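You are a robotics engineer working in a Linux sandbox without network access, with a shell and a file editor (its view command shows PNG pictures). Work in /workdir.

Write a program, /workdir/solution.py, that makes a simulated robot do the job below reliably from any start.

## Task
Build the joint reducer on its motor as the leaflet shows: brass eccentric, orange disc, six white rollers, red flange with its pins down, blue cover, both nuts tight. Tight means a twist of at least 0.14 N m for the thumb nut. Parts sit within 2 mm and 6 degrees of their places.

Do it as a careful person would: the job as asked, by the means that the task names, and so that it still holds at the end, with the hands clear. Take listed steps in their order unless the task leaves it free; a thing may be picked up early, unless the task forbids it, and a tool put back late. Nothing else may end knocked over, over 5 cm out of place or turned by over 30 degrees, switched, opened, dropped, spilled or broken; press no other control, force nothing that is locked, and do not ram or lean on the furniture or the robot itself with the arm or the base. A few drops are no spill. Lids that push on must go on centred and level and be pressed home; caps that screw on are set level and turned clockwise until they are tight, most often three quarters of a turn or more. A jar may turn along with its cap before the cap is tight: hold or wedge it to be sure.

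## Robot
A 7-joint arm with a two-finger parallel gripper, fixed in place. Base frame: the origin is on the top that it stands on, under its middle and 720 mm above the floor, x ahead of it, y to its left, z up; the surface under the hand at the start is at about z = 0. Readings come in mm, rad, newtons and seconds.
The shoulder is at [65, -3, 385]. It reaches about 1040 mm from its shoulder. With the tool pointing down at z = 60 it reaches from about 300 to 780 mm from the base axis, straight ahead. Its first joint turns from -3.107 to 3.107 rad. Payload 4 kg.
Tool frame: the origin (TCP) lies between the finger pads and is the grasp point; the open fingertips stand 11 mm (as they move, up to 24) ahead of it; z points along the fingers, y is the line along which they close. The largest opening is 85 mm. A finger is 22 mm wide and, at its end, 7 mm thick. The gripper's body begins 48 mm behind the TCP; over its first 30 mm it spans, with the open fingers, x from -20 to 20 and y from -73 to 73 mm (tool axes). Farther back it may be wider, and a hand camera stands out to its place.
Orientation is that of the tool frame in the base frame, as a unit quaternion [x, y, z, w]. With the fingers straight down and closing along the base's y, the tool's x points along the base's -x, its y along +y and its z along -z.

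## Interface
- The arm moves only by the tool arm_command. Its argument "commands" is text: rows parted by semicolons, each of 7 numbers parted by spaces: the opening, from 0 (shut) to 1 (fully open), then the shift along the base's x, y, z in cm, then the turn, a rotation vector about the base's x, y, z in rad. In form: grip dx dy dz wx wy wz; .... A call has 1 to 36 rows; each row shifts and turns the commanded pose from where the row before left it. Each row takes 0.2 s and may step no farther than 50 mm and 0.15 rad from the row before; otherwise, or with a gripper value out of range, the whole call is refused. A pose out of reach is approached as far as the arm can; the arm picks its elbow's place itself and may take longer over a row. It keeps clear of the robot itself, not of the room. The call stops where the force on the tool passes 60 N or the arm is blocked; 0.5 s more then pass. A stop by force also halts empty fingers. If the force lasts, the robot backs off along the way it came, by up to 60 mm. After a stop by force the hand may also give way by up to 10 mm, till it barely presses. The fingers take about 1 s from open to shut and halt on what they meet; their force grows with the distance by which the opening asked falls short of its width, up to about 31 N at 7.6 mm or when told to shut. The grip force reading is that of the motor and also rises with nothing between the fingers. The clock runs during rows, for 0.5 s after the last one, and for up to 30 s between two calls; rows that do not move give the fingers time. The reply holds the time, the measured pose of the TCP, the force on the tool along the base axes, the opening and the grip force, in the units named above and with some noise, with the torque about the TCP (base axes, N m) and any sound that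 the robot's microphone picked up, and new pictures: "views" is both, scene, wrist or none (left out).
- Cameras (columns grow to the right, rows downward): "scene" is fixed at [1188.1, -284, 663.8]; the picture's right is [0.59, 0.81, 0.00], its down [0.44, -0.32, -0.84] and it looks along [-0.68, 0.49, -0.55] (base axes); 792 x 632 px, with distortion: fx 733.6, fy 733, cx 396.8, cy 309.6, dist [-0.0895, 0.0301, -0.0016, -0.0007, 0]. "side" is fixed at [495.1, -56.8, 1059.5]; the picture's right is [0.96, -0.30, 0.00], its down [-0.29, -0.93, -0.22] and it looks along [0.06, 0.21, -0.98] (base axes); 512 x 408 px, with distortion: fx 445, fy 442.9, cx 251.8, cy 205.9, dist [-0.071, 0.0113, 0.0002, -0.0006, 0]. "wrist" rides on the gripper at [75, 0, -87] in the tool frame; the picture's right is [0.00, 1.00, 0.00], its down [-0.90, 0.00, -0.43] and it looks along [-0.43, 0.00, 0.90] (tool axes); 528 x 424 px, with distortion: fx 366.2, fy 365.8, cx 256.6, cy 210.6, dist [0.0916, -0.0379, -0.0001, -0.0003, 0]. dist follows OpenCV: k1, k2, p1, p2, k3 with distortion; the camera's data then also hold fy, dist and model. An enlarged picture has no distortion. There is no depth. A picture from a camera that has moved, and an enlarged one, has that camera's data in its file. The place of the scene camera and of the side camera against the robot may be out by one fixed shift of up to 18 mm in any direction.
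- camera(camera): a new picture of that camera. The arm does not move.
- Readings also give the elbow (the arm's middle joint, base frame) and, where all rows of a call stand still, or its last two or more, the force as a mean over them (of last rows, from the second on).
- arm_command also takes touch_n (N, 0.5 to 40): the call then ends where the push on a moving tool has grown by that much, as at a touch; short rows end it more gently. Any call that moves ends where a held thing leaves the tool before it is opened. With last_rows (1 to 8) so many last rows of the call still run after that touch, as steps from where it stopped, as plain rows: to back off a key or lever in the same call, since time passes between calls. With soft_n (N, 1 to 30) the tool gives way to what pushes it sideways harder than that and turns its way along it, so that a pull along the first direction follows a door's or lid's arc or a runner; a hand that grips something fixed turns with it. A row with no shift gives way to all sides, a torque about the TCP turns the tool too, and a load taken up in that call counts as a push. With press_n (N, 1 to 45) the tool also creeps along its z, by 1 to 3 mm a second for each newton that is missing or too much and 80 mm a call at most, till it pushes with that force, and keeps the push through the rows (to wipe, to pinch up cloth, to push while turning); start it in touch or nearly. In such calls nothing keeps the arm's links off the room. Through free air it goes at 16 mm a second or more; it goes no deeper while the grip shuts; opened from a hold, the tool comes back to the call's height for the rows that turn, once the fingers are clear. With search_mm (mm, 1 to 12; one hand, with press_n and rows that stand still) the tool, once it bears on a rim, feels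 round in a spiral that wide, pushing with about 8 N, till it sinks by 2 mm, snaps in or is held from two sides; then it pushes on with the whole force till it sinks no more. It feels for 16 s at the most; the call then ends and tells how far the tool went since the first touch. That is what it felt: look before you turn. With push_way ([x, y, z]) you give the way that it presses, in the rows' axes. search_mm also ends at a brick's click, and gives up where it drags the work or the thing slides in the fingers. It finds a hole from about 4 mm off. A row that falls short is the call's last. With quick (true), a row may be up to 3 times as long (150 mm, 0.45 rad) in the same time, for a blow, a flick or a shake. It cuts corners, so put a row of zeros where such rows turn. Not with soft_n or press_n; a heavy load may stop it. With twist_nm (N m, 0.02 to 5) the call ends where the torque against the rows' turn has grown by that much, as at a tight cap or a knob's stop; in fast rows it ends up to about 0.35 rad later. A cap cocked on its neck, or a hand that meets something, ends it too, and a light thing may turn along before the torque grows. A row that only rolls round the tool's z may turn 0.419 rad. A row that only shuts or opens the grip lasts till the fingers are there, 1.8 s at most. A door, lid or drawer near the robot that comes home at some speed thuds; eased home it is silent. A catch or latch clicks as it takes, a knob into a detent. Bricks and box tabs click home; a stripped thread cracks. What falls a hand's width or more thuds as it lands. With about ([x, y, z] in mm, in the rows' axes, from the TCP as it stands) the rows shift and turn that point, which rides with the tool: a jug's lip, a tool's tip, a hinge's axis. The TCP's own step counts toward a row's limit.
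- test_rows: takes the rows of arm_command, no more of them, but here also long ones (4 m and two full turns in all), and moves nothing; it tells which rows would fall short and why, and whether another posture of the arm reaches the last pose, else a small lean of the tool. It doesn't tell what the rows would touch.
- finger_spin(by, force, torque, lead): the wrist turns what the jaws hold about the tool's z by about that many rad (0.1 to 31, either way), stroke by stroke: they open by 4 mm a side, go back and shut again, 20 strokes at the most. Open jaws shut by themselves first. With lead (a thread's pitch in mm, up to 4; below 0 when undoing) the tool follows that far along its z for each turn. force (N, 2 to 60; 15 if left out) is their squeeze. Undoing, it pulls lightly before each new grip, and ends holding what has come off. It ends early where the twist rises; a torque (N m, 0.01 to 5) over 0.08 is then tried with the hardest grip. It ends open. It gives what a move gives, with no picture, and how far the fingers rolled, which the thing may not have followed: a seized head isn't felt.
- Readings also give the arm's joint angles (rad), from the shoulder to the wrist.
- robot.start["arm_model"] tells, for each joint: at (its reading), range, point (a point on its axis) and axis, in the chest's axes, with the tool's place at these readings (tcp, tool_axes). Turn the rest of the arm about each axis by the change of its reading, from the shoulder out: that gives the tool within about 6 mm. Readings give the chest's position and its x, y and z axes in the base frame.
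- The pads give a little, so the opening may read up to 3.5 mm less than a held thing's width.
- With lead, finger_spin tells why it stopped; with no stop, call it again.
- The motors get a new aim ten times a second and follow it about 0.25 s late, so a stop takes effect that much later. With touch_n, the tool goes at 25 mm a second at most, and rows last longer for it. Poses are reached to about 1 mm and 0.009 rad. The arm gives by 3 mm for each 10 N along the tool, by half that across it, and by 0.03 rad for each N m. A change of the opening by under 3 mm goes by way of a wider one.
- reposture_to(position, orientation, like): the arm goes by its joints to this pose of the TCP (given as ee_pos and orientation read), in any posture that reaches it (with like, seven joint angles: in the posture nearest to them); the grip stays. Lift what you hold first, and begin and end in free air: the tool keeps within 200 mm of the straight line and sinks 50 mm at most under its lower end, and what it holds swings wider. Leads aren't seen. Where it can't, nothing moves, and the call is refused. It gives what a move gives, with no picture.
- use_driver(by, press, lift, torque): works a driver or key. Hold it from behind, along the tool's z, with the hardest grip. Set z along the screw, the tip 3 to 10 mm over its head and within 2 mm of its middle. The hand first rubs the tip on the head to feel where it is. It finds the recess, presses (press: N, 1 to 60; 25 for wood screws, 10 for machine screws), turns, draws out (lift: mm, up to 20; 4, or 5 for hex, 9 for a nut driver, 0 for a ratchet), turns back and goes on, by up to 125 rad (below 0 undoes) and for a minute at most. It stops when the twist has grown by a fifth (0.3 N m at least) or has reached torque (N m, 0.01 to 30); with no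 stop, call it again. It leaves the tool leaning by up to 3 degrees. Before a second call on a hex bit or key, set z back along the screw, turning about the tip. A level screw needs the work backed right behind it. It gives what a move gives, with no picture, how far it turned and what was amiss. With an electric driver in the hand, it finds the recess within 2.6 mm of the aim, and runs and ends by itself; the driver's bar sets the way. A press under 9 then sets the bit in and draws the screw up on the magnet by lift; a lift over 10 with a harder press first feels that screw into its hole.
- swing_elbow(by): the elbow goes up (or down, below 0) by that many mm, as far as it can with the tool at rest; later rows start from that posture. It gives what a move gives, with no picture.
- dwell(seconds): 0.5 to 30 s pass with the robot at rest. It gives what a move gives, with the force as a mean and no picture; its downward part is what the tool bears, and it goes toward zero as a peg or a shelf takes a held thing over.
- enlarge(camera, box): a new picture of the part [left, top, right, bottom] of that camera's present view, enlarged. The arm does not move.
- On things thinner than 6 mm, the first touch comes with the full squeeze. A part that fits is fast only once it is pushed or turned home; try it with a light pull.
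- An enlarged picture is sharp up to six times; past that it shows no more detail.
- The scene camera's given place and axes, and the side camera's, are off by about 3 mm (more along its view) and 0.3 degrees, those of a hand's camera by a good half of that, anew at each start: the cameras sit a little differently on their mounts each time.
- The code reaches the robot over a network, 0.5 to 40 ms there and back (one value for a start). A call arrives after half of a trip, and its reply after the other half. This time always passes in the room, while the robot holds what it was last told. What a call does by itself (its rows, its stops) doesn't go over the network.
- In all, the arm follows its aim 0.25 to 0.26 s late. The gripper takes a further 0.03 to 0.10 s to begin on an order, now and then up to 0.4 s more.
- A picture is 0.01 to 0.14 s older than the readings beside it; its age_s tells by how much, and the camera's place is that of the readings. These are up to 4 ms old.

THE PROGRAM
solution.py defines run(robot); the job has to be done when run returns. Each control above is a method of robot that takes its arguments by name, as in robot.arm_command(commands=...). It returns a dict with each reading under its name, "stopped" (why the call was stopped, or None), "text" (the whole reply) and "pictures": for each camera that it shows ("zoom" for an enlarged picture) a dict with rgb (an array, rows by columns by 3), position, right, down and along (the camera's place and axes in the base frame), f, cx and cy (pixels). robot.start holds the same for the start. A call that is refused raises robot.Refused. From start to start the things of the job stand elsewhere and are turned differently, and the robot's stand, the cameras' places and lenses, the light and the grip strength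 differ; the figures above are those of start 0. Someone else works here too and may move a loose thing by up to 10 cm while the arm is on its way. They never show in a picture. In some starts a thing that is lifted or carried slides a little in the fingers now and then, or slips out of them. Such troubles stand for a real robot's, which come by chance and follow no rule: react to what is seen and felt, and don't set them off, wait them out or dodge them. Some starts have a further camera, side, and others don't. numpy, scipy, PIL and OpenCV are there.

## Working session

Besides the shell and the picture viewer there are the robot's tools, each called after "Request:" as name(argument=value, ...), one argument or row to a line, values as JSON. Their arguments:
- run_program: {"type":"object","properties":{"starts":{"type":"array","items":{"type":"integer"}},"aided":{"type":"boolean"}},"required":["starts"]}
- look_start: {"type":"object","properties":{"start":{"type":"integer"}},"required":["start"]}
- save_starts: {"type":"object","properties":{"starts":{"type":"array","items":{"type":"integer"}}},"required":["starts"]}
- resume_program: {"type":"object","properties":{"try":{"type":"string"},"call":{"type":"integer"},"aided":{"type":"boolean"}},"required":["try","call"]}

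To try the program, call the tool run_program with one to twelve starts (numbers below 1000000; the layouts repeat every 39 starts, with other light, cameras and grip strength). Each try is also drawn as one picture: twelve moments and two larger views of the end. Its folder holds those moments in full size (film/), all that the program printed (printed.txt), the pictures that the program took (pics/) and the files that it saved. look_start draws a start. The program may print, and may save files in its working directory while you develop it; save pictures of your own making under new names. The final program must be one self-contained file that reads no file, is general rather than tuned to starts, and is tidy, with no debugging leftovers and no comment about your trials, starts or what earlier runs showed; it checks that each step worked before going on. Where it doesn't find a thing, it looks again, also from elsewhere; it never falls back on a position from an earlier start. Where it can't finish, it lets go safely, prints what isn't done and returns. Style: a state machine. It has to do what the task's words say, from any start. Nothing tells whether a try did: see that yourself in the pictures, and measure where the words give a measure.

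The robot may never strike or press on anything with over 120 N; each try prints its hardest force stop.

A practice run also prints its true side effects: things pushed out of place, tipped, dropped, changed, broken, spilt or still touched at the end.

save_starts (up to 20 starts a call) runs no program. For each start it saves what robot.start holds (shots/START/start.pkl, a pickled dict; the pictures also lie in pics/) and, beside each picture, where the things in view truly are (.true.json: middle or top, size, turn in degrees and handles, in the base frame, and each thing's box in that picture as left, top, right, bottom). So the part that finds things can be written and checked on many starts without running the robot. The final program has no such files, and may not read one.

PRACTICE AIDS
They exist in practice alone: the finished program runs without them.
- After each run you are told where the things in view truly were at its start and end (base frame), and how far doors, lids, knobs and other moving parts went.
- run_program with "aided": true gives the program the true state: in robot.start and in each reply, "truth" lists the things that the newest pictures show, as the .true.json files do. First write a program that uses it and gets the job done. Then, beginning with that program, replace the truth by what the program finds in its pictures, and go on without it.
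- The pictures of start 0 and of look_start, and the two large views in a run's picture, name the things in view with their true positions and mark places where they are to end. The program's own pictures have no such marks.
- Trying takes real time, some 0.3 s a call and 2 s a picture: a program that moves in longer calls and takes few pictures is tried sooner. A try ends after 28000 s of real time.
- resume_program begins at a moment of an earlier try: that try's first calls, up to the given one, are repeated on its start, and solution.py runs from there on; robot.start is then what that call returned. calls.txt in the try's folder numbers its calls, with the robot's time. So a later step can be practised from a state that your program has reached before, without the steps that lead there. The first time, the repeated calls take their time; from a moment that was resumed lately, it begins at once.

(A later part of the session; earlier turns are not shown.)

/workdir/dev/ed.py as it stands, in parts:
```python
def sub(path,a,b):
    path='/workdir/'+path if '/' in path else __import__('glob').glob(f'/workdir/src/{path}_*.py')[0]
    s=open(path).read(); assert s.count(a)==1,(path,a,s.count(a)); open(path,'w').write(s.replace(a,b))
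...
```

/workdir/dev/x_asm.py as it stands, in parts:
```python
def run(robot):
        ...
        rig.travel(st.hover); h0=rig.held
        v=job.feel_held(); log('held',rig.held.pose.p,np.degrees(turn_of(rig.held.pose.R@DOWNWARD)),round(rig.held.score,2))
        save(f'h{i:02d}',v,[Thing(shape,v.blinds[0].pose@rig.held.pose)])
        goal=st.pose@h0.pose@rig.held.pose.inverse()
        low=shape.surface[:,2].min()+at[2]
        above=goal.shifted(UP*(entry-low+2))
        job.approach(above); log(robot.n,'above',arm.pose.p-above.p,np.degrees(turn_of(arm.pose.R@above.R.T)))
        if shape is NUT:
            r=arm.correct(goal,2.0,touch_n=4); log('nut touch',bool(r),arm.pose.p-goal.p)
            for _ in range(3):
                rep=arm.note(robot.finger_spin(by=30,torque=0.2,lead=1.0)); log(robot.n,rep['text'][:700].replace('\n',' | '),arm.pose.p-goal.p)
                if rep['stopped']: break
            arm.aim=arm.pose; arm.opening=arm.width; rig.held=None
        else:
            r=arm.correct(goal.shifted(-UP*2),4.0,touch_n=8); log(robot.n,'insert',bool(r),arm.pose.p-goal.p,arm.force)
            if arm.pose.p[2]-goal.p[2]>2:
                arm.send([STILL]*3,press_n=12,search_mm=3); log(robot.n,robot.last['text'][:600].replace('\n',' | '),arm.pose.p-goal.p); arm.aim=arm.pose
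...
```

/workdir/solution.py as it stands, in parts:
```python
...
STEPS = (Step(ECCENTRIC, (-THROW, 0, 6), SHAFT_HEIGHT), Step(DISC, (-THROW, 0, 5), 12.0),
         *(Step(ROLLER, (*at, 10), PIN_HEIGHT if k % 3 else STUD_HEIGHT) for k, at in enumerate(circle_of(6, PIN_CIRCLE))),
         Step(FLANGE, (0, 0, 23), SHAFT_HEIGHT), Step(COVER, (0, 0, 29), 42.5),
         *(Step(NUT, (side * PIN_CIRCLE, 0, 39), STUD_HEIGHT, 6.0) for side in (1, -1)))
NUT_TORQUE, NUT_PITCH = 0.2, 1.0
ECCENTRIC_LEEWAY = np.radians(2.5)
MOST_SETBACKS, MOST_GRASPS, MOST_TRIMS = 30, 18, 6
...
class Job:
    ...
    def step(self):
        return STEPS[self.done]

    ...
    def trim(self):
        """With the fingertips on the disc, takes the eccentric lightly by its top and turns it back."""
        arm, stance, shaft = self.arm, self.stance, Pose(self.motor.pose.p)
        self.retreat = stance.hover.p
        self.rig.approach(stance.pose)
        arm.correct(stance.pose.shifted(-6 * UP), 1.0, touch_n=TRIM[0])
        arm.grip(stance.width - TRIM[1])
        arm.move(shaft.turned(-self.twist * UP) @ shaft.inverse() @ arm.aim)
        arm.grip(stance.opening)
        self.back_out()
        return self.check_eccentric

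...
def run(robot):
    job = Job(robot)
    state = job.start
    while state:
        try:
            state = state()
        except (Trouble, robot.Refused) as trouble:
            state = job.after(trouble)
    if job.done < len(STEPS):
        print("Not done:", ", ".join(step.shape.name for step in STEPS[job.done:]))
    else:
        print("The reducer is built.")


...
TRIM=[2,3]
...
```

```bash
cd /workdir; cat dev/hooks.py dev/ed.py dev/lib2.py dev/digest.py dev/build.py
```

```text
import json,functools,pickle,time,traceback
LOG=open('log.txt','w')
def log(*a): print(*a,file=LOG,flush=True)
np.set_printoptions(precision=1,suppress=True,linewidth=220)
VIEWS=[]; TRACE=[]; STATES=[]; G={}
NAMES={'brass eccentric':ECCENTRIC,'lobed disc':DISC,'ring roller':ROLLER,'output flange':FLANGE,'reducer cover':COVER,'thumb nut':NUT}
class Spy:
    def __init__(s,r): s.r=r; s.start=r.start; s.Refused=r.Refused; s.n=0; s.last=r.start; s.truth=r.start.get('truth') or []; s.clock=0
    def __getattr__(s,k):
        f=getattr(s.r,k)
        def g(**kw):
            rep=f(**kw); s.n+=1; s.last=rep; s.clock=rep.get('clock',s.clock)
            if k in('camera','enlarge'): s.truth=rep.get('truth') or []
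            t=rep['text']
            if 'joint angles' in rep and k not in('camera','enlarge'): TRACE.append((s.n,rep['ee_pos'],rep['orientation'],rep['joint angles'],rep['gripper_width'],kw.get('commands'),time.time()))
            if k=='finger_spin' or 'press_n' in kw or rep.get('stopped') or 'sound' in t or 'heard' in t:
                log('     ',s.n,k,{a:b for a,b in kw.items() if a not in('commands','position','orientation','like')},'p',np.array(rep.get('ee_pos',0)),'w',rep.get('gripper_width'),'|',t[t.rfind(']]')+2:].replace('\n',' ')[:170])
            return rep
        return g
def near_truth(thing):
    T=[t for t in G['robot'].truth if NAMES.get(t['name']) is thing.shape]
    if not T: return ''
    t=min(T,key=lambda t:np.linalg.norm(thing.pose.p-t['centre']))
    return f"err{thing.pose.p-t['centre']} truetilt {t['tilt']}"
def show(t): return f"{t.shape.name[:4]}{t.pose.p.round().astype(int)}"+('' if t.shape is CLUTTER else f"t{np.degrees(angle_between(t.pose.axis,UP)):.0f}s{t.score*100:.0f}")
def dump(t): return t and (t.shape.name,t.pose.p,t.pose.R,t.score)
_view=Rig.view
def view(self,picture):
    v=_view(self,picture); v.n=self.robot.n
    VIEWS.append(dict(n=v.n,pic={k:x for k,x in picture.items() if k!='rgb'},tool=(v.blinds[0].pose.p,v.blinds[0].pose.R),width=self.arm.width,mount=(self.mount_error.p,self.mount_error.R),truth=self.robot.truth))
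    return v
Rig.view=view
_untwist=Rig.untwist
def untwist(self):
    log('   UNTWIST',self.arm.pose.p,self.arm.joints); _untwist(self)
Rig.untwist=untwist
_feel=Rig.feel_held
def feel(self,**kw):
    b=self.held.pose; v=_feel(self,**kw); h=self.held
    log('   held',self.robot.n,h.pose.p,'d',h.pose.p-b.p,np.degrees(turn_of(h.pose.R@b.R.T)),f's{h.score:.2f} w{self.arm.width}',near_truth(Thing(h.shape,v.blinds[0].pose@h.pose))); return v
Rig.feel_held=feel
_stock=Bench.take_stock
def stock(self,views,*a,**k):
    b=list(self.loose); _stock(self,views,*a,**k)
    new=[show(t) for t in self.loose if t not in b]; gone=[show(t) for t in b if t not in self.loose]
    if new or gone: log('   stock +',' '.join(new),' -',' '.join(gone))
Bench.take_stock=stock
_identify=identify
def identify(shapes,place,views,things,sure=None):
    t=_identify(shapes,place,views,things,*([sure] if sure else []))
    if sure: log('   ident',[v.n for v in views],show(t),'d',t.pose.p-place,near_truth(t))
    return t
_pins=pins_turn
def pins_turn(f,v,o):
    y=_pins(f,v,o); T=[t for t in G['robot'].truth if t['name']=='output flange']
    log('   pins',v.n,y and round(np.degrees(y)),'err',y and T and round(np.degrees(wrap(y-np.radians(T[0]['yaw']+36),TAU/5)),1)); return y
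_shaft=eccentric_turn
def eccentric_turn(e,v,o):
    y=_shaft(e,v,o); T=[t for t in G['robot'].truth if t['name']=='brass eccentric']
    log('   shaft',v.n,y and round(np.degrees(y),1),'true',T and round(np.degrees(wrap(np.radians(T[0]['yaw']+180)-e.pose.yaw)),1)); return y
_best=best
def best(things):
    things=list(things); t=_best(things)
    if G.get('state')=='verify': log('   verify',(G['job'].seat.inverse()@t.pose).p,f'yaw{np.degrees((G["job"].seat.inverse()@t.pose).yaw):.1f} s{t.score:.2f}',[round(x.score*100) for x in things],near_truth(t))
    return t
def wrap_state(name):
    f=getattr(Job,name)
    def g(self):
        G['job']=self; G['state']=name; r=G['robot']; t0=time.process_time(); n0=r.n
        STATES.append(dict(n=r.n,state=name,done=self.done,fix=[dump(t) for t in self.bench.fixtures],loose=[dump(t) for t in self.bench.loose],fitted=[dump(t) for t in self.bench.fitted],part=dump(self.part),held=dump(self.rig.held),tool=(self.arm.pose.p,self.arm.pose.R)))
        note=''
        try:
            nxt=f(self)
            if name=='plan' and self.stance:
                l=np.degrees(np.linalg.norm(lean_and_heading(self.stance.pose)[0])); note=f'seat={self.for_seat} lean{l:.0f} m{self.stance.merit:.2f} w{self.stance.width:.0f} o{self.stance.opening:.0f} h{(self.stance.pose.inverse()@self.part.pose).p}'
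            if name=='survey': note=' '.join(show(t) for t in self.bench.fixtures[1:])+f' ground{len(self.bench.ground)}'
            if name=='choose' and nxt.__name__=='inspect': note=show(self.part)
            if name=='search_motor' and self.part: note=show(self.part)+near_truth(self.part)
            if name=='insert': note=f'{self.arm.pose.p-self.stance.pose.p}'
            return nxt
        except Exception as e:
            note=f'!!! {type(e).__name__}: {e}'
            if isinstance(e,(Trouble,r.Refused)): G.setdefault('troubles',[]).append(f'{self.done}:{name}:{str(e)[-22:]}')
            raise
        finally:
            log(f'{n0}-{r.n} [{self.done}] {name} {time.process_time()-t0:.0f}s',note)
            if name in('survey','verify','park','recover'): pickle.dump((VIEWS,STATES,np.array([[*p,d] for p,d in self.bench.ground]),self.bench.tint,self.arm.shoulder),open('views.pkl','wb'))
    g.__name__=name; setattr(Job,name,g)
for _n in 'start find_motor measure_motor survey search search_motor choose inspect read_pins check_eccentric trim plan pick set_down carry insert screw verify recover give_up park'.split(): wrap_state(_n)
_run=run
def run(robot):
    G['robot']=robot=Spy(robot)
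    try: _run(robot)
    except Exception: log(traceback.format_exc()); print('CRASH',traceback.format_exc()[-300:])
    j=G['job']; pickle.dump((VIEWS,STATES,np.array([[*p,d] for p,d in j.bench.ground]),j.bench.tint,j.arm.shoulder),open('views.pkl','wb'))
    pickle.dump(TRACE,open('trace.pkl','wb'))
    print(f'calls {robot.n} cpu {time.process_time():.0f}',' '.join(G.get('troubles',[]))[:400])
def sub(path,a,b):
    path='/workdir/'+path if '/' in path else __import__('glob').glob(f'/workdir/src/{path}_*.py')[0]
    s=open(path).read(); assert s.count(a)==1,(path,a,s.count(a)); open(path,'w').write(s.replace(a,b))
def between(path,a,b,new):
    path='/workdir/'+path if '/' in path else __import__('glob').glob(f'/workdir/src/{path}_*.py')[0]
    s=open(path).read(); i=s.index(a); j=s.index(b,i) if b else len(s); open(path,'w').write(s[:i]+new+s[j:])
from lib import *
SH={s.name:s for s in (MOTOR,PEDESTAL,LEAFLET,PEG_BOARD,DISC_HOLDER,CLUTTER,ECCENTRIC,DISC,ROLLER,FLANGE,COVER,NUT)}
NAMES={'brass eccentric':ECCENTRIC,'lobed disc':DISC,'ring roller':ROLLER,'output flange':FLANGE,'reducer cover':COVER,'thumb nut':NUT}
def th(d): return d and Thing(SH[d[0]],Pose(d[1],d[2]),d[3])
def show(t): return f"{t.shape.name[:4]}{t.pose.p.round().astype(int)}"+('' if t.shape is CLUTTER else f"t{np.degrees(angle_between(t.pose.axis,UP)):.0f}s{t.score*100:.0f}")
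class Fake:
    Refused=KeyError
    def __init__(s,n): s.start=pickle.load(open(f'/workdir/shots/{int(n)%39}/start.pkl','rb'))
class Run:
    def __init__(s,run):
        s.run=run; s.recs,s.states,s.ground,s.tint,s.shoulder=pickle.load(open(f'/workdir/runs/{run}/views.pkl','rb'))
        fs=[f for f in glob.glob(f'/workdir/runs/{run}/pics/*.png') if not os.path.basename(f).startswith('000') and 'scene' not in f and 'side' not in f]
        s.fs=sorted(fs,key=lambda f:int(os.path.basename(f).split('_')[0])); s.ns=[r['n'] for r in s.recs]
    def rec(s,n): return s.recs[s.ns.index(n)]
    def img(s,n): return cv2.imread(s.fs[s.ns.index(n)])
    def __getitem__(s,n):
        r=s.rec(n); v=View({**r['pic'],'rgb':s.img(n)[:,:,::-1]},Pose(*r['mount']),[Thing(hand_shape(round(r['width'])),Pose(*r['tool']))]); v.n=n; v.truth=r['truth']; return v
    def between(s,a,b): return [n for n in s.ns if a<n<=b]
    def state(s,n,name=None): return [x for x in s.states if x['n']<=n and name in(None,x['state'])][-1]
    def job(s,n,name=None):
        st=s.state(n,name); job=Job(Fake(s.run.split('start')[1])); b=job.bench; job.arm.shoulder=s.shoulder
        b.fixtures,b.loose,b.fitted=([th(d) for d in st[k]] for k in('fix','loose','fitted')); b.tint=s.tint; b.ground=[(g[:3],g[3]) for g in s.ground]
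        job.motor=b.fixtures[1] if len(b.fixtures)>1 else None; job.done=st['done']; job.rig.held=th(st['held']); job.arm.pose=job.arm.aim=Pose(*st['tool']); job.rig.floor=LOW_FLOOR
        if st['part']: job.part=next((t for t in b.loose if np.allclose(t.pose.p,st['part'][1])),th(st['part']))
        return job
def pics(run,ns,cols=4,w=380):
    R=run if isinstance(run,Run) else Run(run); sheet([R.img(n) for n in ns],cols,w,[str(n) for n in ns])
import sys,re,glob,numpy as np
for d in sorted(sum((glob.glob(f'/workdir/runs/{a}*') for a in sys.argv[1:]),[])):
    L=open(d+'/log.txt').read().split('\n'); print('##',d[14:])
    S={'ident':[],'held':[],'verify':[]}; spins=[]; ins=[]
    for i,l in enumerate(L):
        w=l.split()
        if not w: continue
        if w[0]=='ident': S['ident'].append(re.search(r'([a-z])[a-z]+\[.*?\]t\d+s(-?\d+)',l).expand(r'\1\2'))
        elif w[0]=='held':
            m=re.search(r'd \[(.*?)\] \[(.*?)\] s(-?[\d.]+)',l); dd=np.array(m[1].split(),float); rr=np.array(m[2].split(),float); S['held'].append(float(m[3]))
            if np.abs(dd).max()>1.6 or np.abs(rr).max()>2.5 or float(m[3])<0.42: print('  ',l.strip()[:130],'<',[x for x in L[i:i+9] if re.match(r'\d+-',x)][0][:24])
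        elif w[0]=='verify': S['verify'].append(re.search(r's(-?[\d.]+) \[',l)[1][2:])
        elif 'finger_spin' in l: spins.append(re.search(r'rolled: ([-\d.]+)',l)[1][:4]+('!' if 'twist' in l else '?'+l.split('stopped')[1][:60]+'? ' if 'stopped' in l else ''))
        elif w[0] in('pins','shaft'): ins.append(' '.join([w[0][0]]+w[2:]).replace(' true ','/').replace(' err ','/').replace(' ',''))
        elif 'search_mm' in l: ins.append(w[0]+':'+l.split('|')[1].strip()[18:34])
        elif '!!!' in l or 'UNTWIST' in l or 'Traceback' in l or ('arm_command' in l and 'as much as was asked' not in l and 'left the tool' not in l): print('  ',l.strip()[:170])
        elif w[0]=='stock' and i>4: print('  ',l.strip()[:150])
    print('   ident',' '.join(S['ident']),'| held min %.2f'%min(S['held'],default=0),'| ver',' '.join(S['verify']),'| spin',' '.join(spins),'| srch',' '.join(ins))
import sys,glob
tail=sys.argv[1:] 
s=''.join(open(f).read() for f in sorted(glob.glob('/workdir/src/*.py')))
for t in tail: s+='\n\n'+open(t).read()
open('/workdir/solution.py','w').write(s)
```

```bash
cd /workdir/dev; python3 - <<'E'
from ed import *
sub('h','touch_n=TRIM[0])','touch_n=4)')
sub('h','stance.width - TRIM[1]','stance.width - 3.5')
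sub('h','''    if job.done < len(STEPS):
        print("Not done:", ", ".join(step.shape.name for step in STEPS[job.done:]))
    else:
        print("The reducer is built.")''','''    undone = [step.shape.name for step in STEPS[job.done:]]
    if job.done and abs(job.twist) > ECCENTRIC_LIMIT:
        undone.append("setting the eccentric square to the shaft's flat")
    print("Not done: " + ", ".join(undone) if undone else "The reducer is built.")''')
sub('h','ECCENTRIC_LEEWAY = np.radians(2.5)','ECCENTRIC_LEEWAY, ECCENTRIC_LIMIT = np.radians((2.5, 6.0))')
E
cd ..; python3 dev/build.py dev/hooks.py; python3 -c "import ast;ast.parse(open('solution.py').read())"
```

```text
(no output)
```

Request:
run_program(
  starts=[292,294,302,305,307,308,309,312],
  aided=true,
)

```text
start 292: the program ran to its end; ended at 1103 s after 485 calls; force stops 0; side effects: none; picture: runs/026_start292/film.png
truly, at the start (base frame, mm): brass eccentric middle [651.0, 336.0, 6.0], turned 150.0 degrees; lobed disc middle [735.0, 361.0, 22.0], turned 10.0 degrees; ring roller middle [621.0, 118.0, 10.0], turned 123.0 degrees; ring roller middle [318.0, 325.0, 10.0], turned 148.0 degrees; ring roller middle [285.0, 304.0, 10.0], turned 87.0 degrees; ring roller middle [588.0, 349.0, 10.0], turned -143.0 degrees; ring roller middle [322.0, 286.0, 10.0], turned 96.0 degrees; ring roller middle [531.0, 124.0, 10.0], turned -150.0 degrees; output flange middle [455.0, 366.0, 20.0], turned 86.0 degrees; reducer cover middle [788.0, 497.0, 9.0], turned -76.0 degrees; thumb nut middle [628.0, 191.0, 13.0], turned -119.0 degrees; thumb nut middle [413.0, 226.0, 22.0], turned -21.0 degrees; peg holder middle [403.0, 144.0, 8.0], turned 32.0 degrees; power connector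 middle [245.0, 240.0, 11.0], turned -5.0 degrees
truly, at the end (base frame, mm): brass eccentric middle [577.0, 255.0, 78.0], turned -2.0 degrees; lobed disc middle [576.0, 255.0, 77.0], turned 1.0 degrees; ring roller middle [591.0, 227.0, 82.0], turned 50.0 degrees; ring roller middle [608.0, 255.0, 82.0], turned 134.0 degrees; ring roller middle [591.0, 284.0, 82.0], turned -32.0 degrees; ring roller middle [542.0, 255.0, 82.0], turned 69.0 degrees; ring roller middle [559.0, 284.0, 82.0], turned 148.0 degrees; ring roller middle [559.0, 226.0, 82.0], turned 107.0 degrees; output flange middle [575.0, 255.0, 95.0], turned -72.0 degrees; reducer cover middle [574.0, 255.0, 101.0], turned -180.0 degrees; thumb nut middle [542.0, 255.0, 111.0], turned 118.0 degrees; thumb nut middle [608.0, 255.0, 111.0], turned -74.0 degrees; disc holder middle [733.0, 330.0, 11.0], turned -5.0 degrees; peg holder middle [403.0, 144.0, 8.0], turned 32.0 degrees; reducer leaflet middle [490.0, 577.0, 133.0], turned 1.0 degrees
The reducer is built.
calls 485 cpu 135 4:pick:ped out of the fingers 5:carry:ped out of the fingers

start 294: the program ran to its end; ended at 1039 s after 483 calls; force stops 0; side effects: none; picture: runs/026_start294/film.png
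truly, at the start (base frame, mm): brass eccentric middle [539.0, 110.0, 6.0], turned 33.0 degrees; lobed disc middle [643.0, 260.0, 22.0], turned 1.0 degrees; ring roller middle [212.0, 230.0, 10.0], turned 66.0 degrees; ring roller middle [417.0, 310.0, 10.0], turned 144.0 degrees; ring roller middle [382.0, 103.0, 10.0], turned -44.0 degrees; ring roller middle [455.0, 315.0, 10.0], turned -164.0 degrees; ring roller middle [348.0, 36.0, 10.0], turned 170.0 degrees; ring roller middle [457.0, 282.0, 10.0], turned -177.0 degrees; output flange middle [527.0, 310.0, 20.0], turned 101.0 degrees; reducer cover middle [760.0, 380.0, 9.0], turned -61.0 degrees; thumb nut middle [457.0, 359.0, 13.0], turned 16.0 degrees; thumb nut middle [604.0, 353.0, 13.0], turned 124.0 degrees
truly, at the end (base frame, mm): brass eccentric middle [477.0, 205.0, 78.0], turned -4.0 degrees; lobed disc middle [476.0, 205.0, 77.0], turned 0.0 degrees; ring roller middle [458.0, 233.0, 82.0], turned 19.0 degrees; ring roller middle [508.0, 205.0, 82.0], turned 129.0 degrees; ring roller middle [458.0, 177.0, 82.0], turned 177.0 degrees; ring roller middle [492.0, 176.0, 82.0], turned 107.0 degrees; ring roller middle [491.0, 234.0, 82.0], turned 49.0 degrees; ring roller middle [442.0, 205.0, 82.0], turned 3.0 degrees; output flange middle [475.0, 205.0, 95.0], turned 0.0 degrees; reducer cover middle [475.0, 205.0, 101.0], turned -179.0 degrees; thumb nut middle [442.0, 205.0, 111.0], turned -21.0 degrees; thumb nut middle [508.0, 205.0, 111.0], turned 24.0 degrees; disc holder middle [637.0, 229.0, 11.0], turned -14.0 degrees; peg holder middle [310.0, 215.0, 8.0], turned 0.0 degrees; reducer leaflet middle [453.0, 506.0, 133.0], turned -5.0 degrees
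The reducer is built.
calls 483 cpu 123

start 302: the program ran to its end; ended at 1084 s after 491 calls; force stops 0; side effects: none; picture: runs/026_start302/film.png
truly, at the start (base frame, mm): brass eccentric middle [473.0, -4.0, 6.0], turned -115.0 degrees; lobed disc middle [551.0, -222.0, 22.0], turned -14.0 degrees; ring roller middle [580.0, 26.0, 10.0], turned 50.0 degrees; ring roller middle [440.0, 69.0, 19.0], turned 6.0 degrees; ring roller middle [564.0, -45.0, 10.0], turned -180.0 degrees; ring roller middle [329.0, -198.0, 10.0], turned 98.0 degrees; ring roller middle [602.0, -130.0, 10.0], turned -101.0 degrees; ring roller middle [442.0, 157.0, 19.0], turned -46.0 degrees; output flange middle [401.0, -216.0, 20.0], turned 37.0 degrees; reducer cover middle [790.0, -234.0, 9.0], turned -173.0 degrees; thumb nut middle [326.0, -1.0, 13.0], turned -34.0 degrees; thumb nut middle [397.0, -117.0, 13.0], turned -151.0 degrees; disc holder middle [538.0, -250.0, 11.0], turned -29.0 degrees; reducer leaflet middle [709.0, 94.0, 133.0], turned -45.0 degrees; peg holder middle [422.0, 84.0, 8.0], turned -61.0 degrees
truly, at the end (base frame, mm): brass eccentric middle [483.0, -122.0, 78.0], turned -44.0 degrees; lobed disc middle [481.0, -121.0, 77.0], turned -45.0 degrees; ring roller middle [504.0, -144.0, 82.0], turned 5.0 degrees; ring roller middle [512.0, -112.0, 82.0], turned -142.0 degrees; ring roller middle [457.0, -97.0, 82.0], turned -148.0 degrees; ring roller middle [449.0, -129.0, 82.0], turned -117.0 degrees; ring roller middle [472.0, -152.0, 82.0], turned 141.0 degrees; ring roller middle [489.0, -88.0, 82.0], turned 16.0 degrees; output flange middle [481.0, -120.0, 95.0], turned -45.0 degrees; reducer cover middle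 [480.0, -121.0, 101.0], turned 75.0 degrees; thumb nut middle [504.0, -144.0, 111.0], turned -135.0 degrees; thumb nut middle [457.0, -97.0, 111.0], turned -158.0 degrees; disc holder middle [538.0, -250.0, 11.0], turned -29.0 degrees; reducer leaflet middle [709.0, 94.0, 133.0], turned -45.0 degrees; peg holder middle [422.0, 84.0, 8.0], turned -61.0 degrees
The reducer is built.
calls 491 cpu 147 3:carry:ped out of the fingers

start 305: the program ran to its end; ended at 1162 s after 531 calls; force stops 0; side effects: none; picture: runs/026_start305/film.png
truly, at the start (base frame, mm): brass eccentric middle [793.0, 133.0, 6.0], turned -159.0 degrees; lobed disc middle [690.0, 268.0, 22.0], turned 24.0 degrees; ring roller middle [504.0, 164.0, 10.0], turned -127.0 degrees; ring roller middle [426.0, 366.0, 10.0], turned -147.0 degrees; ring roller middle [562.0, 392.0, 10.0], turned -6.0 degrees; ring roller middle [609.0, 282.0, 7.0], turned -88.0 degrees; ring roller middle [621.0, 247.0, 10.0], turned -173.0 degrees; ring roller middle [452.0, 292.0, 7.0], turned 84.0 degrees; output flange middle [574.0, 155.0, 20.0], turned -71.0 degrees; reducer cover middle [834.0, 262.0, 9.0], turned 34.0 degrees; thumb nut middle [393.0, 147.0, 13.0], turned 4.0 degrees; thumb nut middle [303.0, 83.0, 13.0], turned -10.0 degrees; peg holder middle [360.0, 265.0, 8.0], turned 0.0 degrees; reducer leaflet middle [595.0, 544.0, 133.0], turned -2.0 degrees; power connector middle [195.0, 240.0, 11.0], turned -5.0 degrees; plug-in relay middle [145.0, 310.0, 17.0], turned 6.0 degrees
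truly, at the end (base frame, mm): brass eccentric middle [528.0, 255.0, 78.0], turned 0.0 degrees; lobed disc middle [526.0, 255.0, 77.0], turned 0.0 degrees; ring roller middle [492.0, 255.0, 82.0], turned -172.0 degrees; ring roller middle [558.0, 255.0, 82.0], turned -117.0 degrees; ring roller middle [541.0, 226.0, 82.0], turned -50.0 degrees; ring roller middle [508.0, 284.0, 82.0], turned -55.0 degrees; ring roller middle [508.0, 226.0, 82.0], turned 68.0 degrees; ring roller middle [542.0, 283.0, 82.0], turned -66.0 degrees; output flange middle [525.0, 255.0, 95.0], turned 145.0 degrees; reducer cover middle [526.0, 255.0, 101.0], turned 120.0 degrees; thumb nut middle [492.0, 255.0, 111.0], turned -20.0 degrees; thumb nut middle [558.0, 255.0, 111.0], turned -66.0 degrees; disc holder middle [696.0, 237.0, 11.0], turned 9.0 degrees; reducer leaflet middle [595.0, 544.0, 133.0], turned -2.0 degrees; peg holder middle [360.0, 265.0, 8.0], turned 0.0 degrees
The reducer is built.
calls 531 cpu 147 6:inspect:ler where one was seen

start 307: the program ran to its end; ended at 1243 s after 611 calls; force stops 0; side effects: none; picture: runs/026_start307/film.png
truly, at the start (base frame, mm): brass eccentric middle [417.0, 317.0, 6.0], turned 152.0 degrees; lobed disc middle [299.0, 133.0, 22.0], turned -83.0 degrees; ring roller middle [241.0, 453.0, 19.0], turned 54.0 degrees; ring roller middle [232.0, 560.0, 10.0], turned -69.0 degrees; ring roller middle [324.0, 403.0, 19.0], turned 164.0 degrees; ring roller middle [51.0, 275.0, 10.0], turned -132.0 degrees; ring roller middle [157.0, 312.0, 10.0], turned 146.0 degrees; ring roller middle [359.0, 207.0, 10.0], turned -70.0 degrees; output flange middle [409.0, 111.0, 20.0], turned -73.0 degrees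; reducer cover middle [362.0, -37.0, 9.0], turned 143.0 degrees; thumb nut middle [380.0, 263.0, 13.0], turned 137.0 degrees; thumb nut middle [259.0, 509.0, 22.0], turned 76.0 degrees; power connector middle [240.0, 605.0, 11.0], turned -95.0 degrees
truly, at the end (base frame, mm): brass eccentric middle [255.0, 273.0, 78.0], turned -90.0 degrees; lobed disc middle [257.0, 273.0, 77.0], turned -162.0 degrees; ring roller middle [255.0, 242.0, 82.0], turned 148.0 degrees; ring roller middle [284.0, 291.0, 82.0], turned 18.0 degrees; ring roller middle [255.0, 308.0, 82.0], turned -166.0 degrees; ring roller middle [226.0, 258.0, 82.0], turned -87.0 degrees; ring roller middle [284.0, 259.0, 82.0], turned 101.0 degrees; ring roller middle [226.0, 291.0, 82.0], turned 67.0 degrees; output flange middle [255.0, 275.0, 95.0], turned -162.0 degrees; reducer cover middle [255.0, 275.0, 101.0], turned -90.0 degrees; thumb nut middle [255.0, 308.0, 111.0], turned -139.0 degrees; thumb nut middle [255.0, 242.0, 111.0], turned 112.0 degrees; reducer leaflet middle [571.0, 308.0, 133.0], turned -90.0 degrees; peg holder middle [306.0, 454.0, 8.0], turned -95.0 degrees; disc holder middle [267.0, 136.0, 11.0], turned -98.0 degrees; power connector middle [240.0, 605.0, 11.0], turned -95.0 degrees
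The reducer is built.
calls 610 cpu 154 0:start:y there; nothing moved 2:pick:the roller has moved 4:carry:ped out of the fingers 7:carry:ped out of the fingers

start 308: the program ran to its end; ended at 1246 s after 585 calls; force stops 0; side effects: none; picture: runs/026_start308/film.png
truly, at the start (base frame, mm): brass eccentric middle [525.0, -79.0, 6.0], turned -16.0 degrees; lobed disc middle [703.0, -221.0, 22.0], turned -25.0 degrees; ring roller middle [390.0, 48.0, 10.0], turned 162.0 degrees; ring roller middle [667.0, -102.0, 10.0], turned -112.0 degrees; ring roller middle [317.0, -264.0, 10.0], turned -99.0 degrees; ring roller middle [550.0, -314.0, 10.0], turned -54.0 degrees; ring roller middle [625.0, -46.0, 10.0], turned -93.0 degrees; ring roller middle [299.0, -55.0, 10.0], turned -74.0 degrees; output flange middle [514.0, -359.0, 20.0], turned 108.0 degrees; reducer cover middle [783.0, -332.0, 9.0], turned 71.0 degrees; thumb nut middle [476.0, -242.0, 13.0], turned 119.0 degrees; thumb nut middle [299.0, -219.0, 13.0], turned -125.0 degrees; plug-in relay middle [322.0, 117.0, 17.0], turned -39.0 degrees; mainboard leaflet middle [406.0, 413.0, 133.0], turned -45.0 degrees; power connector middle [308.0, 32.0, 11.0], turned -50.0 degrees; reducer leaflet middle [775.0, 28.0, 133.0], turned -41.0 degrees
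truly, at the end (base frame, mm): brass eccentric middle [553.0, -193.0, 78.0], turned -38.0 degrees; lobed disc middle [552.0, -191.0, 77.0], turned -45.0 degrees; ring roller middle [584.0, -182.0, 82.0], turned -4.0 degrees; ring roller middle [519.0, -199.0, 82.0], turned 84.0 degrees; ring roller middle [575.0, -215.0, 82.0], turned -131.0 degrees; ring roller middle [528.0, -167.0, 82.0], turned 155.0 degrees; ring roller middle [543.0, -223.0, 82.0], turned 162.0 degrees; ring roller middle [560.0, -159.0, 82.0], turned -148.0 degrees; output flange middle [552.0, -191.0, 95.0], turned -44.0 degrees; reducer cover middle [551.0, -191.0, 101.0], turned -46.0 degrees; thumb nut middle [528.0, -168.0, 111.0], turned 39.0 degrees; thumb nut middle [575.0, -214.0, 111.0], turned 150.0 degrees; disc holder middle [684.0, -247.0, 11.0], turned -40.0 degrees; peg holder middle [441.0, -67.0, 8.0], turned -45.0 degrees; reducer leaflet middle [775.0, 28.0, 133.0], turned -41.0 degrees
Not done: setting the eccentric square to the shaft's flat
calls 585 cpu 147

start 309: the program ran to its end; ended at 1083 s after 483 calls; force stops 0; side effects: none; picture: runs/026_start309/film.png
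truly, at the start (base frame, mm): brass eccentric middle [380.0, -129.0, 6.0], turned -133.0 degrees; lobed disc middle [730.0, -237.0, 22.0], turned -48.0 degrees; ring roller middle [606.0, -82.0, 10.0], turned 99.0 degrees; ring roller middle [607.0, -178.0, 18.0], turned 105.0 degrees; ring roller middle [387.0, -253.0, 10.0], turned 7.0 degrees; ring roller middle [599.0, -219.0, 18.0], turned -113.0 degrees; ring roller middle [561.0, -95.0, 10.0], turned 96.0 degrees; ring roller middle [315.0, -80.0, 10.0], turned -171.0 degrees; output flange middle [570.0, -382.0, 20.0], turned 105.0 degrees; reducer cover middle [867.0, -323.0, 9.0], turned 92.0 degrees; thumb nut middle [505.0, -294.0, 13.0], turned -50.0 degrees; thumb nut middle [546.0, 0.0, 13.0], turned 160.0 degrees; reducer leaflet middle [720.0, 26.0, 133.0], turned -42.0 degrees; peg holder middle [442.0, -67.0, 8.0], turned -45.0 degrees; disc holder middle [703.0, -252.0, 11.0], turned -63.0 degrees; power connector middle [308.0, 32.0, 11.0], turned -50.0 degrees
truly, at the end (base frame, mm): brass eccentric middle [553.0, -193.0, 78.0], turned -48.0 degrees; lobed disc middle [552.0, -192.0, 77.0], turned -45.0 degrees; ring roller middle [575.0, -215.0, 82.0], turned -51.0 degrees; ring roller middle [528.0, -168.0, 82.0], turned 16.0 degrees; ring roller middle [583.0, -182.0, 82.0], turned 67.0 degrees; ring roller middle [520.0, -200.0, 82.0], turned 66.0 degrees; ring roller middle [543.0, -223.0, 82.0], turned -40.0 degrees; ring roller middle [560.0, -159.0, 82.0], turned 114.0 degrees; output flange middle [551.0, -191.0, 95.0], turned -45.0 degrees; reducer cover middle [551.0, -191.0, 101.0], turned -105.0 degrees; thumb nut middle [528.0, -168.0, 111.0], turned -130.0 degrees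; thumb nut middle [575.0, -214.0, 111.0], turned 63.0 degrees; disc holder middle [703.0, -252.0, 11.0], turned -63.0 degrees; reducer leaflet middle [720.0, 26.0, 133.0], turned -42.0 degrees; peg holder middle [442.0, -67.0, 8.0], turned -45.0 degrees
The reducer is built.
calls 483 cpu 140

start 312: the program ran to its end; ended at 1052 s after 472 calls; force stops 0; side effects: none; picture: runs/026_start312/film.png
truly, at the start (base frame, mm): brass eccentric middle [751.0, 115.0, 6.0], turned -28.0 degrees; lobed disc middle [683.0, 250.0, 22.0], turned 22.0 degrees; ring roller middle [462.0, 140.0, 10.0], turned 73.0 degrees; ring roller middle [266.0, 295.0, 7.0], turned -101.0 degrees; ring roller middle [685.0, 379.0, 10.0], turned 113.0 degrees; ring roller middle [355.0, 83.0, 10.0], turned 11.0 degrees; ring roller middle [428.0, 114.0, 10.0], turned -74.0 degrees; ring roller middle [542.0, 113.0, 10.0], turned -31.0 degrees; output flange middle [555.0, 312.0, 20.0], turned 3.0 degrees; reducer cover middle [858.0, 306.0, 9.0], turned 78.0 degrees; thumb nut middle [478.0, 56.0, 13.0], turned -5.0 degrees; thumb nut middle [633.0, 361.0, 13.0], turned 2.0 degrees
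truly, at the end (base frame, mm): brass eccentric middle [527.0, 205.0, 78.0], turned 1.0 degrees; lobed disc middle [526.0, 205.0, 77.0], turned 0.0 degrees; ring roller middle [492.0, 205.0, 82.0], turned 74.0 degrees; ring roller middle [509.0, 234.0, 82.0], turned 64.0 degrees; ring roller middle [558.0, 206.0, 82.0], turned -6.0 degrees; ring roller middle [541.0, 234.0, 82.0], turned -123.0 degrees; ring roller middle [541.0, 176.0, 82.0], turned -132.0 degrees; ring roller middle [509.0, 176.0, 82.0], turned -124.0 degrees; output flange middle [525.0, 205.0, 95.0], turned -72.0 degrees; reducer cover middle [525.0, 206.0, 101.0], turned 120.0 degrees; thumb nut middle [492.0, 205.0, 111.0], turned -31.0 degrees; thumb nut middle [558.0, 205.0, 111.0], turned -68.0 degrees; disc holder middle [689.0, 219.0, 11.0], turned 7.0 degrees; reducer leaflet middle [435.0, 493.0, 133.0], turned 0.0 degrees; peg holder middle [341.0, 255.0, 8.0], turned -14.0 degrees
The reducer is built.
calls 472 cpu 130 3:inspect:ler where one was seen
```

```bash
cd /workdir; python3 dev/digest.py 026 | cut -c1-330; grep -n -A45 'check_ecc' runs/026_start308/log.txt | grep -v 'held\|ident' | head -50 | cut -c1-200
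```

```text
## 026_start292
   UNTWIST [470.6  60.1 346.7] [-0.5  0.5 -1.   1.7  0.4  1.2  2.6]
   194-204 [4] pick 0s !!! Dropped: the part slipped out of the fingers
   stock + roll[623 119   8]t0s89  -
   249-250 [5] carry 2s !!! Dropped: the part slipped out of the fingers
   stock + roll[440 282  11]t83s79  -
   stock + nut[176 314  13]t53s45  - roll[178 303  10]t75s56
   ident e75 d79 d81 d77 r72 r71 r74 r74 r76 r77 r76 r79 r71 f80 c84 c84 n63 n66 | held min 0.50 | ver 76 71 71 71 69 65 66 67 74 72 55 61 | spin 15.0 15.7 6.51! 14.6 12.5 10.0! | srch 66:it sank and bear 139:it sank and bear 229:it sank and bear s0.6/[] p122/[] 377:it sank and bear 478:
## 026_start294
   UNTWIST [ 426.5 -171.5  387. ] [ 0.1  0.3  0.7  1.6 -0.2  1.3 -2.5]
   held 415 [-0.3 -0.2 22.7] d [-0.  -0.   0.3] [-0.   0.  -3.7] s0.68 w33.9 err[-0.4 -1.3  0.7] truetilt 0 < 413-415 [9] carry 1s 
   held 470 [-0.7 -0.1 30.6] d [ 0.  -0.   1.7] [-0.   0.4  0. ] s0.54 w24.3 err[-0.3  0.1 -0.2] truetilt 0 < 468-472 [11] carry 4s 
   ident e62 d80 r69 r73 r75 r67 r68 r76 r64 r77 r68 f80 c81 c80 n59 n59 | held min 0.48 | ver 76 74 70 69 66 63 67 65 74 71 57 59 | spin 15.3 15.7 6.49! 13.9 15.5 7.85! | srch s-2.3/-4.0 p65/0.4
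## 026_start302
   UNTWIST [ 512.9 -177.3  310.9] [ 0.1  0.6  0.7  1.5 -0.4  1.2 -2.4]
   169-170 [3] carry 1s !!! Dropped: the part slipped out of the fingers
   stock + roll[545 -73  10]t0s78  -
   ident e80 d79 r72 r64 r73 r73 r69 r67 r69 r71 f76 c78 c80 n48 n49 n57 n62 | held min 0.47 | ver 75 71 56 66 62 60 64 59 75 71 53 59 | spin 15.3 15.7 6.49! 15.0 15.7 6.51! | srch 67:it sank and bear 95:it sank and bear 126:it sank and bear s2.3/0.9 p2/0.6 485:it sank and bear
## 026_start305
   UNTWIST [365.1 376.3 317.8] [ 0.8  0.5 -0.1  1.5  0.1  1.1  2.2]
   stock + roll[653 350   7]t89s61  -
   229-234 [6] inspect 3s !!! Trouble: there is no roller where one was seen
   stock + disc[ 216 -100   28]t92s67  -
   ident e78 e81 d80 r73 r70 r67 r72 r3 r65 r68 r73 r74 r74 f81 c81 c80 n60 n55 n62 | held min 0.48 | ver 75 75 62 69 67 65 66 60 72 74 53 61 | spin 15.0 12.5 10.0! 14.6 15.7 6.94! | srch 100:it sank and bear 358:it sank and bear s0.6/0.2 p109/-0.1 390:it sank and bear
## 026_start307
   UNTWIST [  8.3 460.8 363.9] [ 1.6  0.4 -0.1  1.5  0.   1.2  1.4]
   0-1 [0] start 0s !!! Refused: it found no way there; nothing moved
   stock + cove[361 -37   7]t0s85 disc[298 132  21]t0s91 flan[409 112  21]t0s85 ecce[417 318   6]t0s78 nut[380 264  13]t0s75 roll[324 404  18]t0s87 nut[2
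   164-167 [2] pick 0s !!! Trouble: the roller has moved
   263-264 [4] carry 1s !!! Dropped: the part slipped out of the fingers
   stock + roll[ 91 281  10]t0s78  -
   368-369 [7] carry 1s !!! Dropped: the part slipped out of the fingers
   stock + roll[288 381   5]t95s84  -
   ident e80 d80 d85 r71 r71 r72 r74 r73 r77 r73 r70 r68 r71 r73 r67 r73 f79 c83 c83 n68 n65 | held min 0.46 | ver 77 76 62 70 71 62 62 61 72 72 59 62 | spin 16.9 12.5 7.85! 16.4 12.5 8.30! | srch 194:it sank and bear 351:it sank and bear s6.9/7.1 s-2.3/-1.9 p35/-0.1 494:it sank and bear 575:it sank and bear
## 026_start308
   UNTWIST [481.5 156.4 385.3] [-0.2  0.5 -0.9  1.5  0.4  1.4  2.4]
   stock + roll[322 118  12]t29s59 roll[318 119  29]t76s65  - roll[309 116  11]t71s69
   stock + roll[220 186  11]t23s58  -
   held 291 [-1.5 -0.1 21.2] d [-1.8 -0.1 -0. ] [-0.  0. -0.] s0.53 w14.3 err[-1.4 -1.   0.1] truetilt 0 < 281-292 [7] pick 0s 
   ident e60 e81 d80 r75 r73 r74 r77 r78 r75 r78 r59 f79 c87 c81 n61 n55 n48 | held min 0.46 | ver 72 72 71 72 70 68 67 63 72 74 60 61 | spin 15.1 12.5 9.65! 15.0 15.7 6.51! | srch 85:it sank and bear 115:it sank and bear 194:it sank and bear s9.2/8.9 s7.4/7.9 s7.4/7.9 s8.6/7.9 s8.6/7.9 s9.2/8.9 s7.4/6.9 p73/0.6 481: 528:it sank
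## 026_start309
   UNTWIST [534.1 -94.8 313.3] [ 0.3  0.6  0.9  1.5 -0.5  1.2 -2.5]
   ident e80 e83 d80 r68 r74 r70 r74 r73 r66 r77 r75 f79 c82 c80 n61 n59 | held min 0.43 | ver 77 75 63 69 67 67 59 65 71 72 54 60 | spin 15.1 12.5 9.65! 14.8 15.7 6.94! | srch 231:it sank and bear 257:it sank and bear 286:it sank and bear 336:it sank and bear s-2.3/-3.0 p69/-0.3
## 026_start312
   UNTWIST [ 499.5 -216.1  378.4] [-0.   0.5  0.7  1.4 -0.3  1.4 -2.4]
   128-133 [3] inspect 3s !!! Trouble: there is no roller where one was seen
   stock + roll[488  93   9]t0s79  -
   ident e78 d80 r68 r1 r62 r58 r59 r62 r67 r58 r72 r67 f78 c81 c82 n60 n59 | held min 0.50 | ver 73 76 63 64 60 60 64 63 74 73 53 59 | spin 15.1 12.5 9.65! 15.0 15.7 6.51! | srch 159:it sank and bear s2.3/1.0 p39/0.2
129:324-327 [8] check_eccentric 1s 
130-      331 arm_command {'touch_n': 4} p [ 553.6 -191.7  105.8] w 22.5 |  stopped in row 5: the force on the tool changed by as much as was asked; the commanded pose now lies on the row's line, as f
131-327-335 [8] trim 0s 
132-   shaft 338 7.4 true 7.9
133:335-338 [8] check_eccentric 1s 
134-      344 arm_command {'touch_n': 4} p [ 554.1 -192.6  106. ] w 22.9 |  stopped in row 6: the force on the tool changed by as much as was asked; the commanded pose now lies on the row's line, as f
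135-338-348 [8] trim 0s 
136-   shaft 351 7.4 true 7.9
137:348-351 [8] check_eccentric 1s 
138-      357 arm_command {'touch_n': 4} p [ 554.2 -192.8  105.8] w 23.1 |  stopped in row 7: the force on the tool changed by as much as was asked; the commanded pose now lies on the row's line, as f
139-351-361 [8] trim 0s 
140-   shaft 364 8.6 true 7.9
141:361-364 [8] check_eccentric 1s 
142-      370 arm_command {'touch_n': 4} p [ 553.3 -193.7  105.8] w 23.7 |  stopped in row 6: the force on the tool changed by as much as was asked; the commanded pose now lies on the row's line, as f
143-364-374 [8] trim 0s 
144-   shaft 377 8.6 true 7.9
145:374-377 [8] check_eccentric 1s 
146-      383 arm_command {'touch_n': 4} p [ 554.7 -193.8  106. ] w 23.8 |  stopped in row 6: the force on the tool changed by as much as was asked; the commanded pose now lies on the row's line, as f
148-377-387 [8] trim 0s 
149-   shaft 390 9.2 true 8.9
150:387-390 [8] check_eccentric 1s 
151-      396 arm_command {'touch_n': 4} p [ 552.8 -194.5  105.8] w 23.7 |  stopped in row 7: the force on the tool changed by as much as was asked; the commanded pose now lies on the row's line, as f
152-390-400 [8] trim 0s 
153-   shaft 403 7.4 true 6.9
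154:400-403 [8] check_eccentric 1s 
155-403-403 [8] choose 0s flan[ 513 -360   19]t0s85
157-403-410 [8] inspect 2s 
158-   pins 412 73 err 0.6
159-410-412 [8] read_pins 1s 
160-412-412 [8] plan 1s seat=True lean0 m1.75 w22 o31 h[ 0.   0.  30.3]
162-412-421 [8] pick 0s 
164-421-423 [8] carry 2s 
165-      427 arm_command {'touch_n': 8} p [ 551.5 -189.9  123. ] w 21.7 |  stopped in row 5: the force on the tool changed by as much as was asked; the commanded pose now lies on the row's line, as f
166-423-428 [8] insert 0s [1.  0.9 0.3]
167-   verify [ 0.  -0.7  0.9] yaw0.0 s0.72 [72, 64, 32, 21, 11, 5, -1, -2, -1, 2] err[-0.6 -1.   0.9] truetilt 0
168-428-430 [9] verify 1s 
169-430-430 [9] choose 0s cove[ 783 -334    8]t0s85
171-430-436 [9] inspect 1s 
172-436-436 [9] plan 6s seat=False lean15 m1.39 w34 o43 h[-6.8 -0.  21.3]
174-436-448 [9] pick 0s 
176-      456 arm_command {'touch_n': 3} p [ 561.1 -360.4   31.3] w 33.2 |  stopped in row 4: the force on the tool changed by as much as was asked; the commanded pose now lies on the row's line, as f
177-448-458 [9] set_down 1s 
179-458-464 [9] inspect 1s 
180-464-464 [9] plan 1s seat=True lean0 m1.75 w34 o43 h[ 0.   0.  22.4]
182-464-472 [9] pick 0s 
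184-472-474 [9] carry 1s 
185-      480 arm_command {'touch_n': 8} p [ 552.4 -192.3  138.3] w 34.2 |  stopped in row 5: the force on the tool changed by as much as was asked; the commanded pose now lies on the row's line, as f
186-      481 arm_command {'push_way': [0, 0, -1], 'press_n': 12, 'search_mm': 3} p [ 552.  -191.9  121.8] w 34.2 | 
187-474-483 [9] insert 0s [-0.3 -0.4 -0.7]
188-   verify [0.5 0.1 0.2] yaw-0.7 s0.74 [74, 62, 29, 17, 8, 4, 6, 3, -2, -2] err[-0.4 -1.2  0.2] truetilt 0
```

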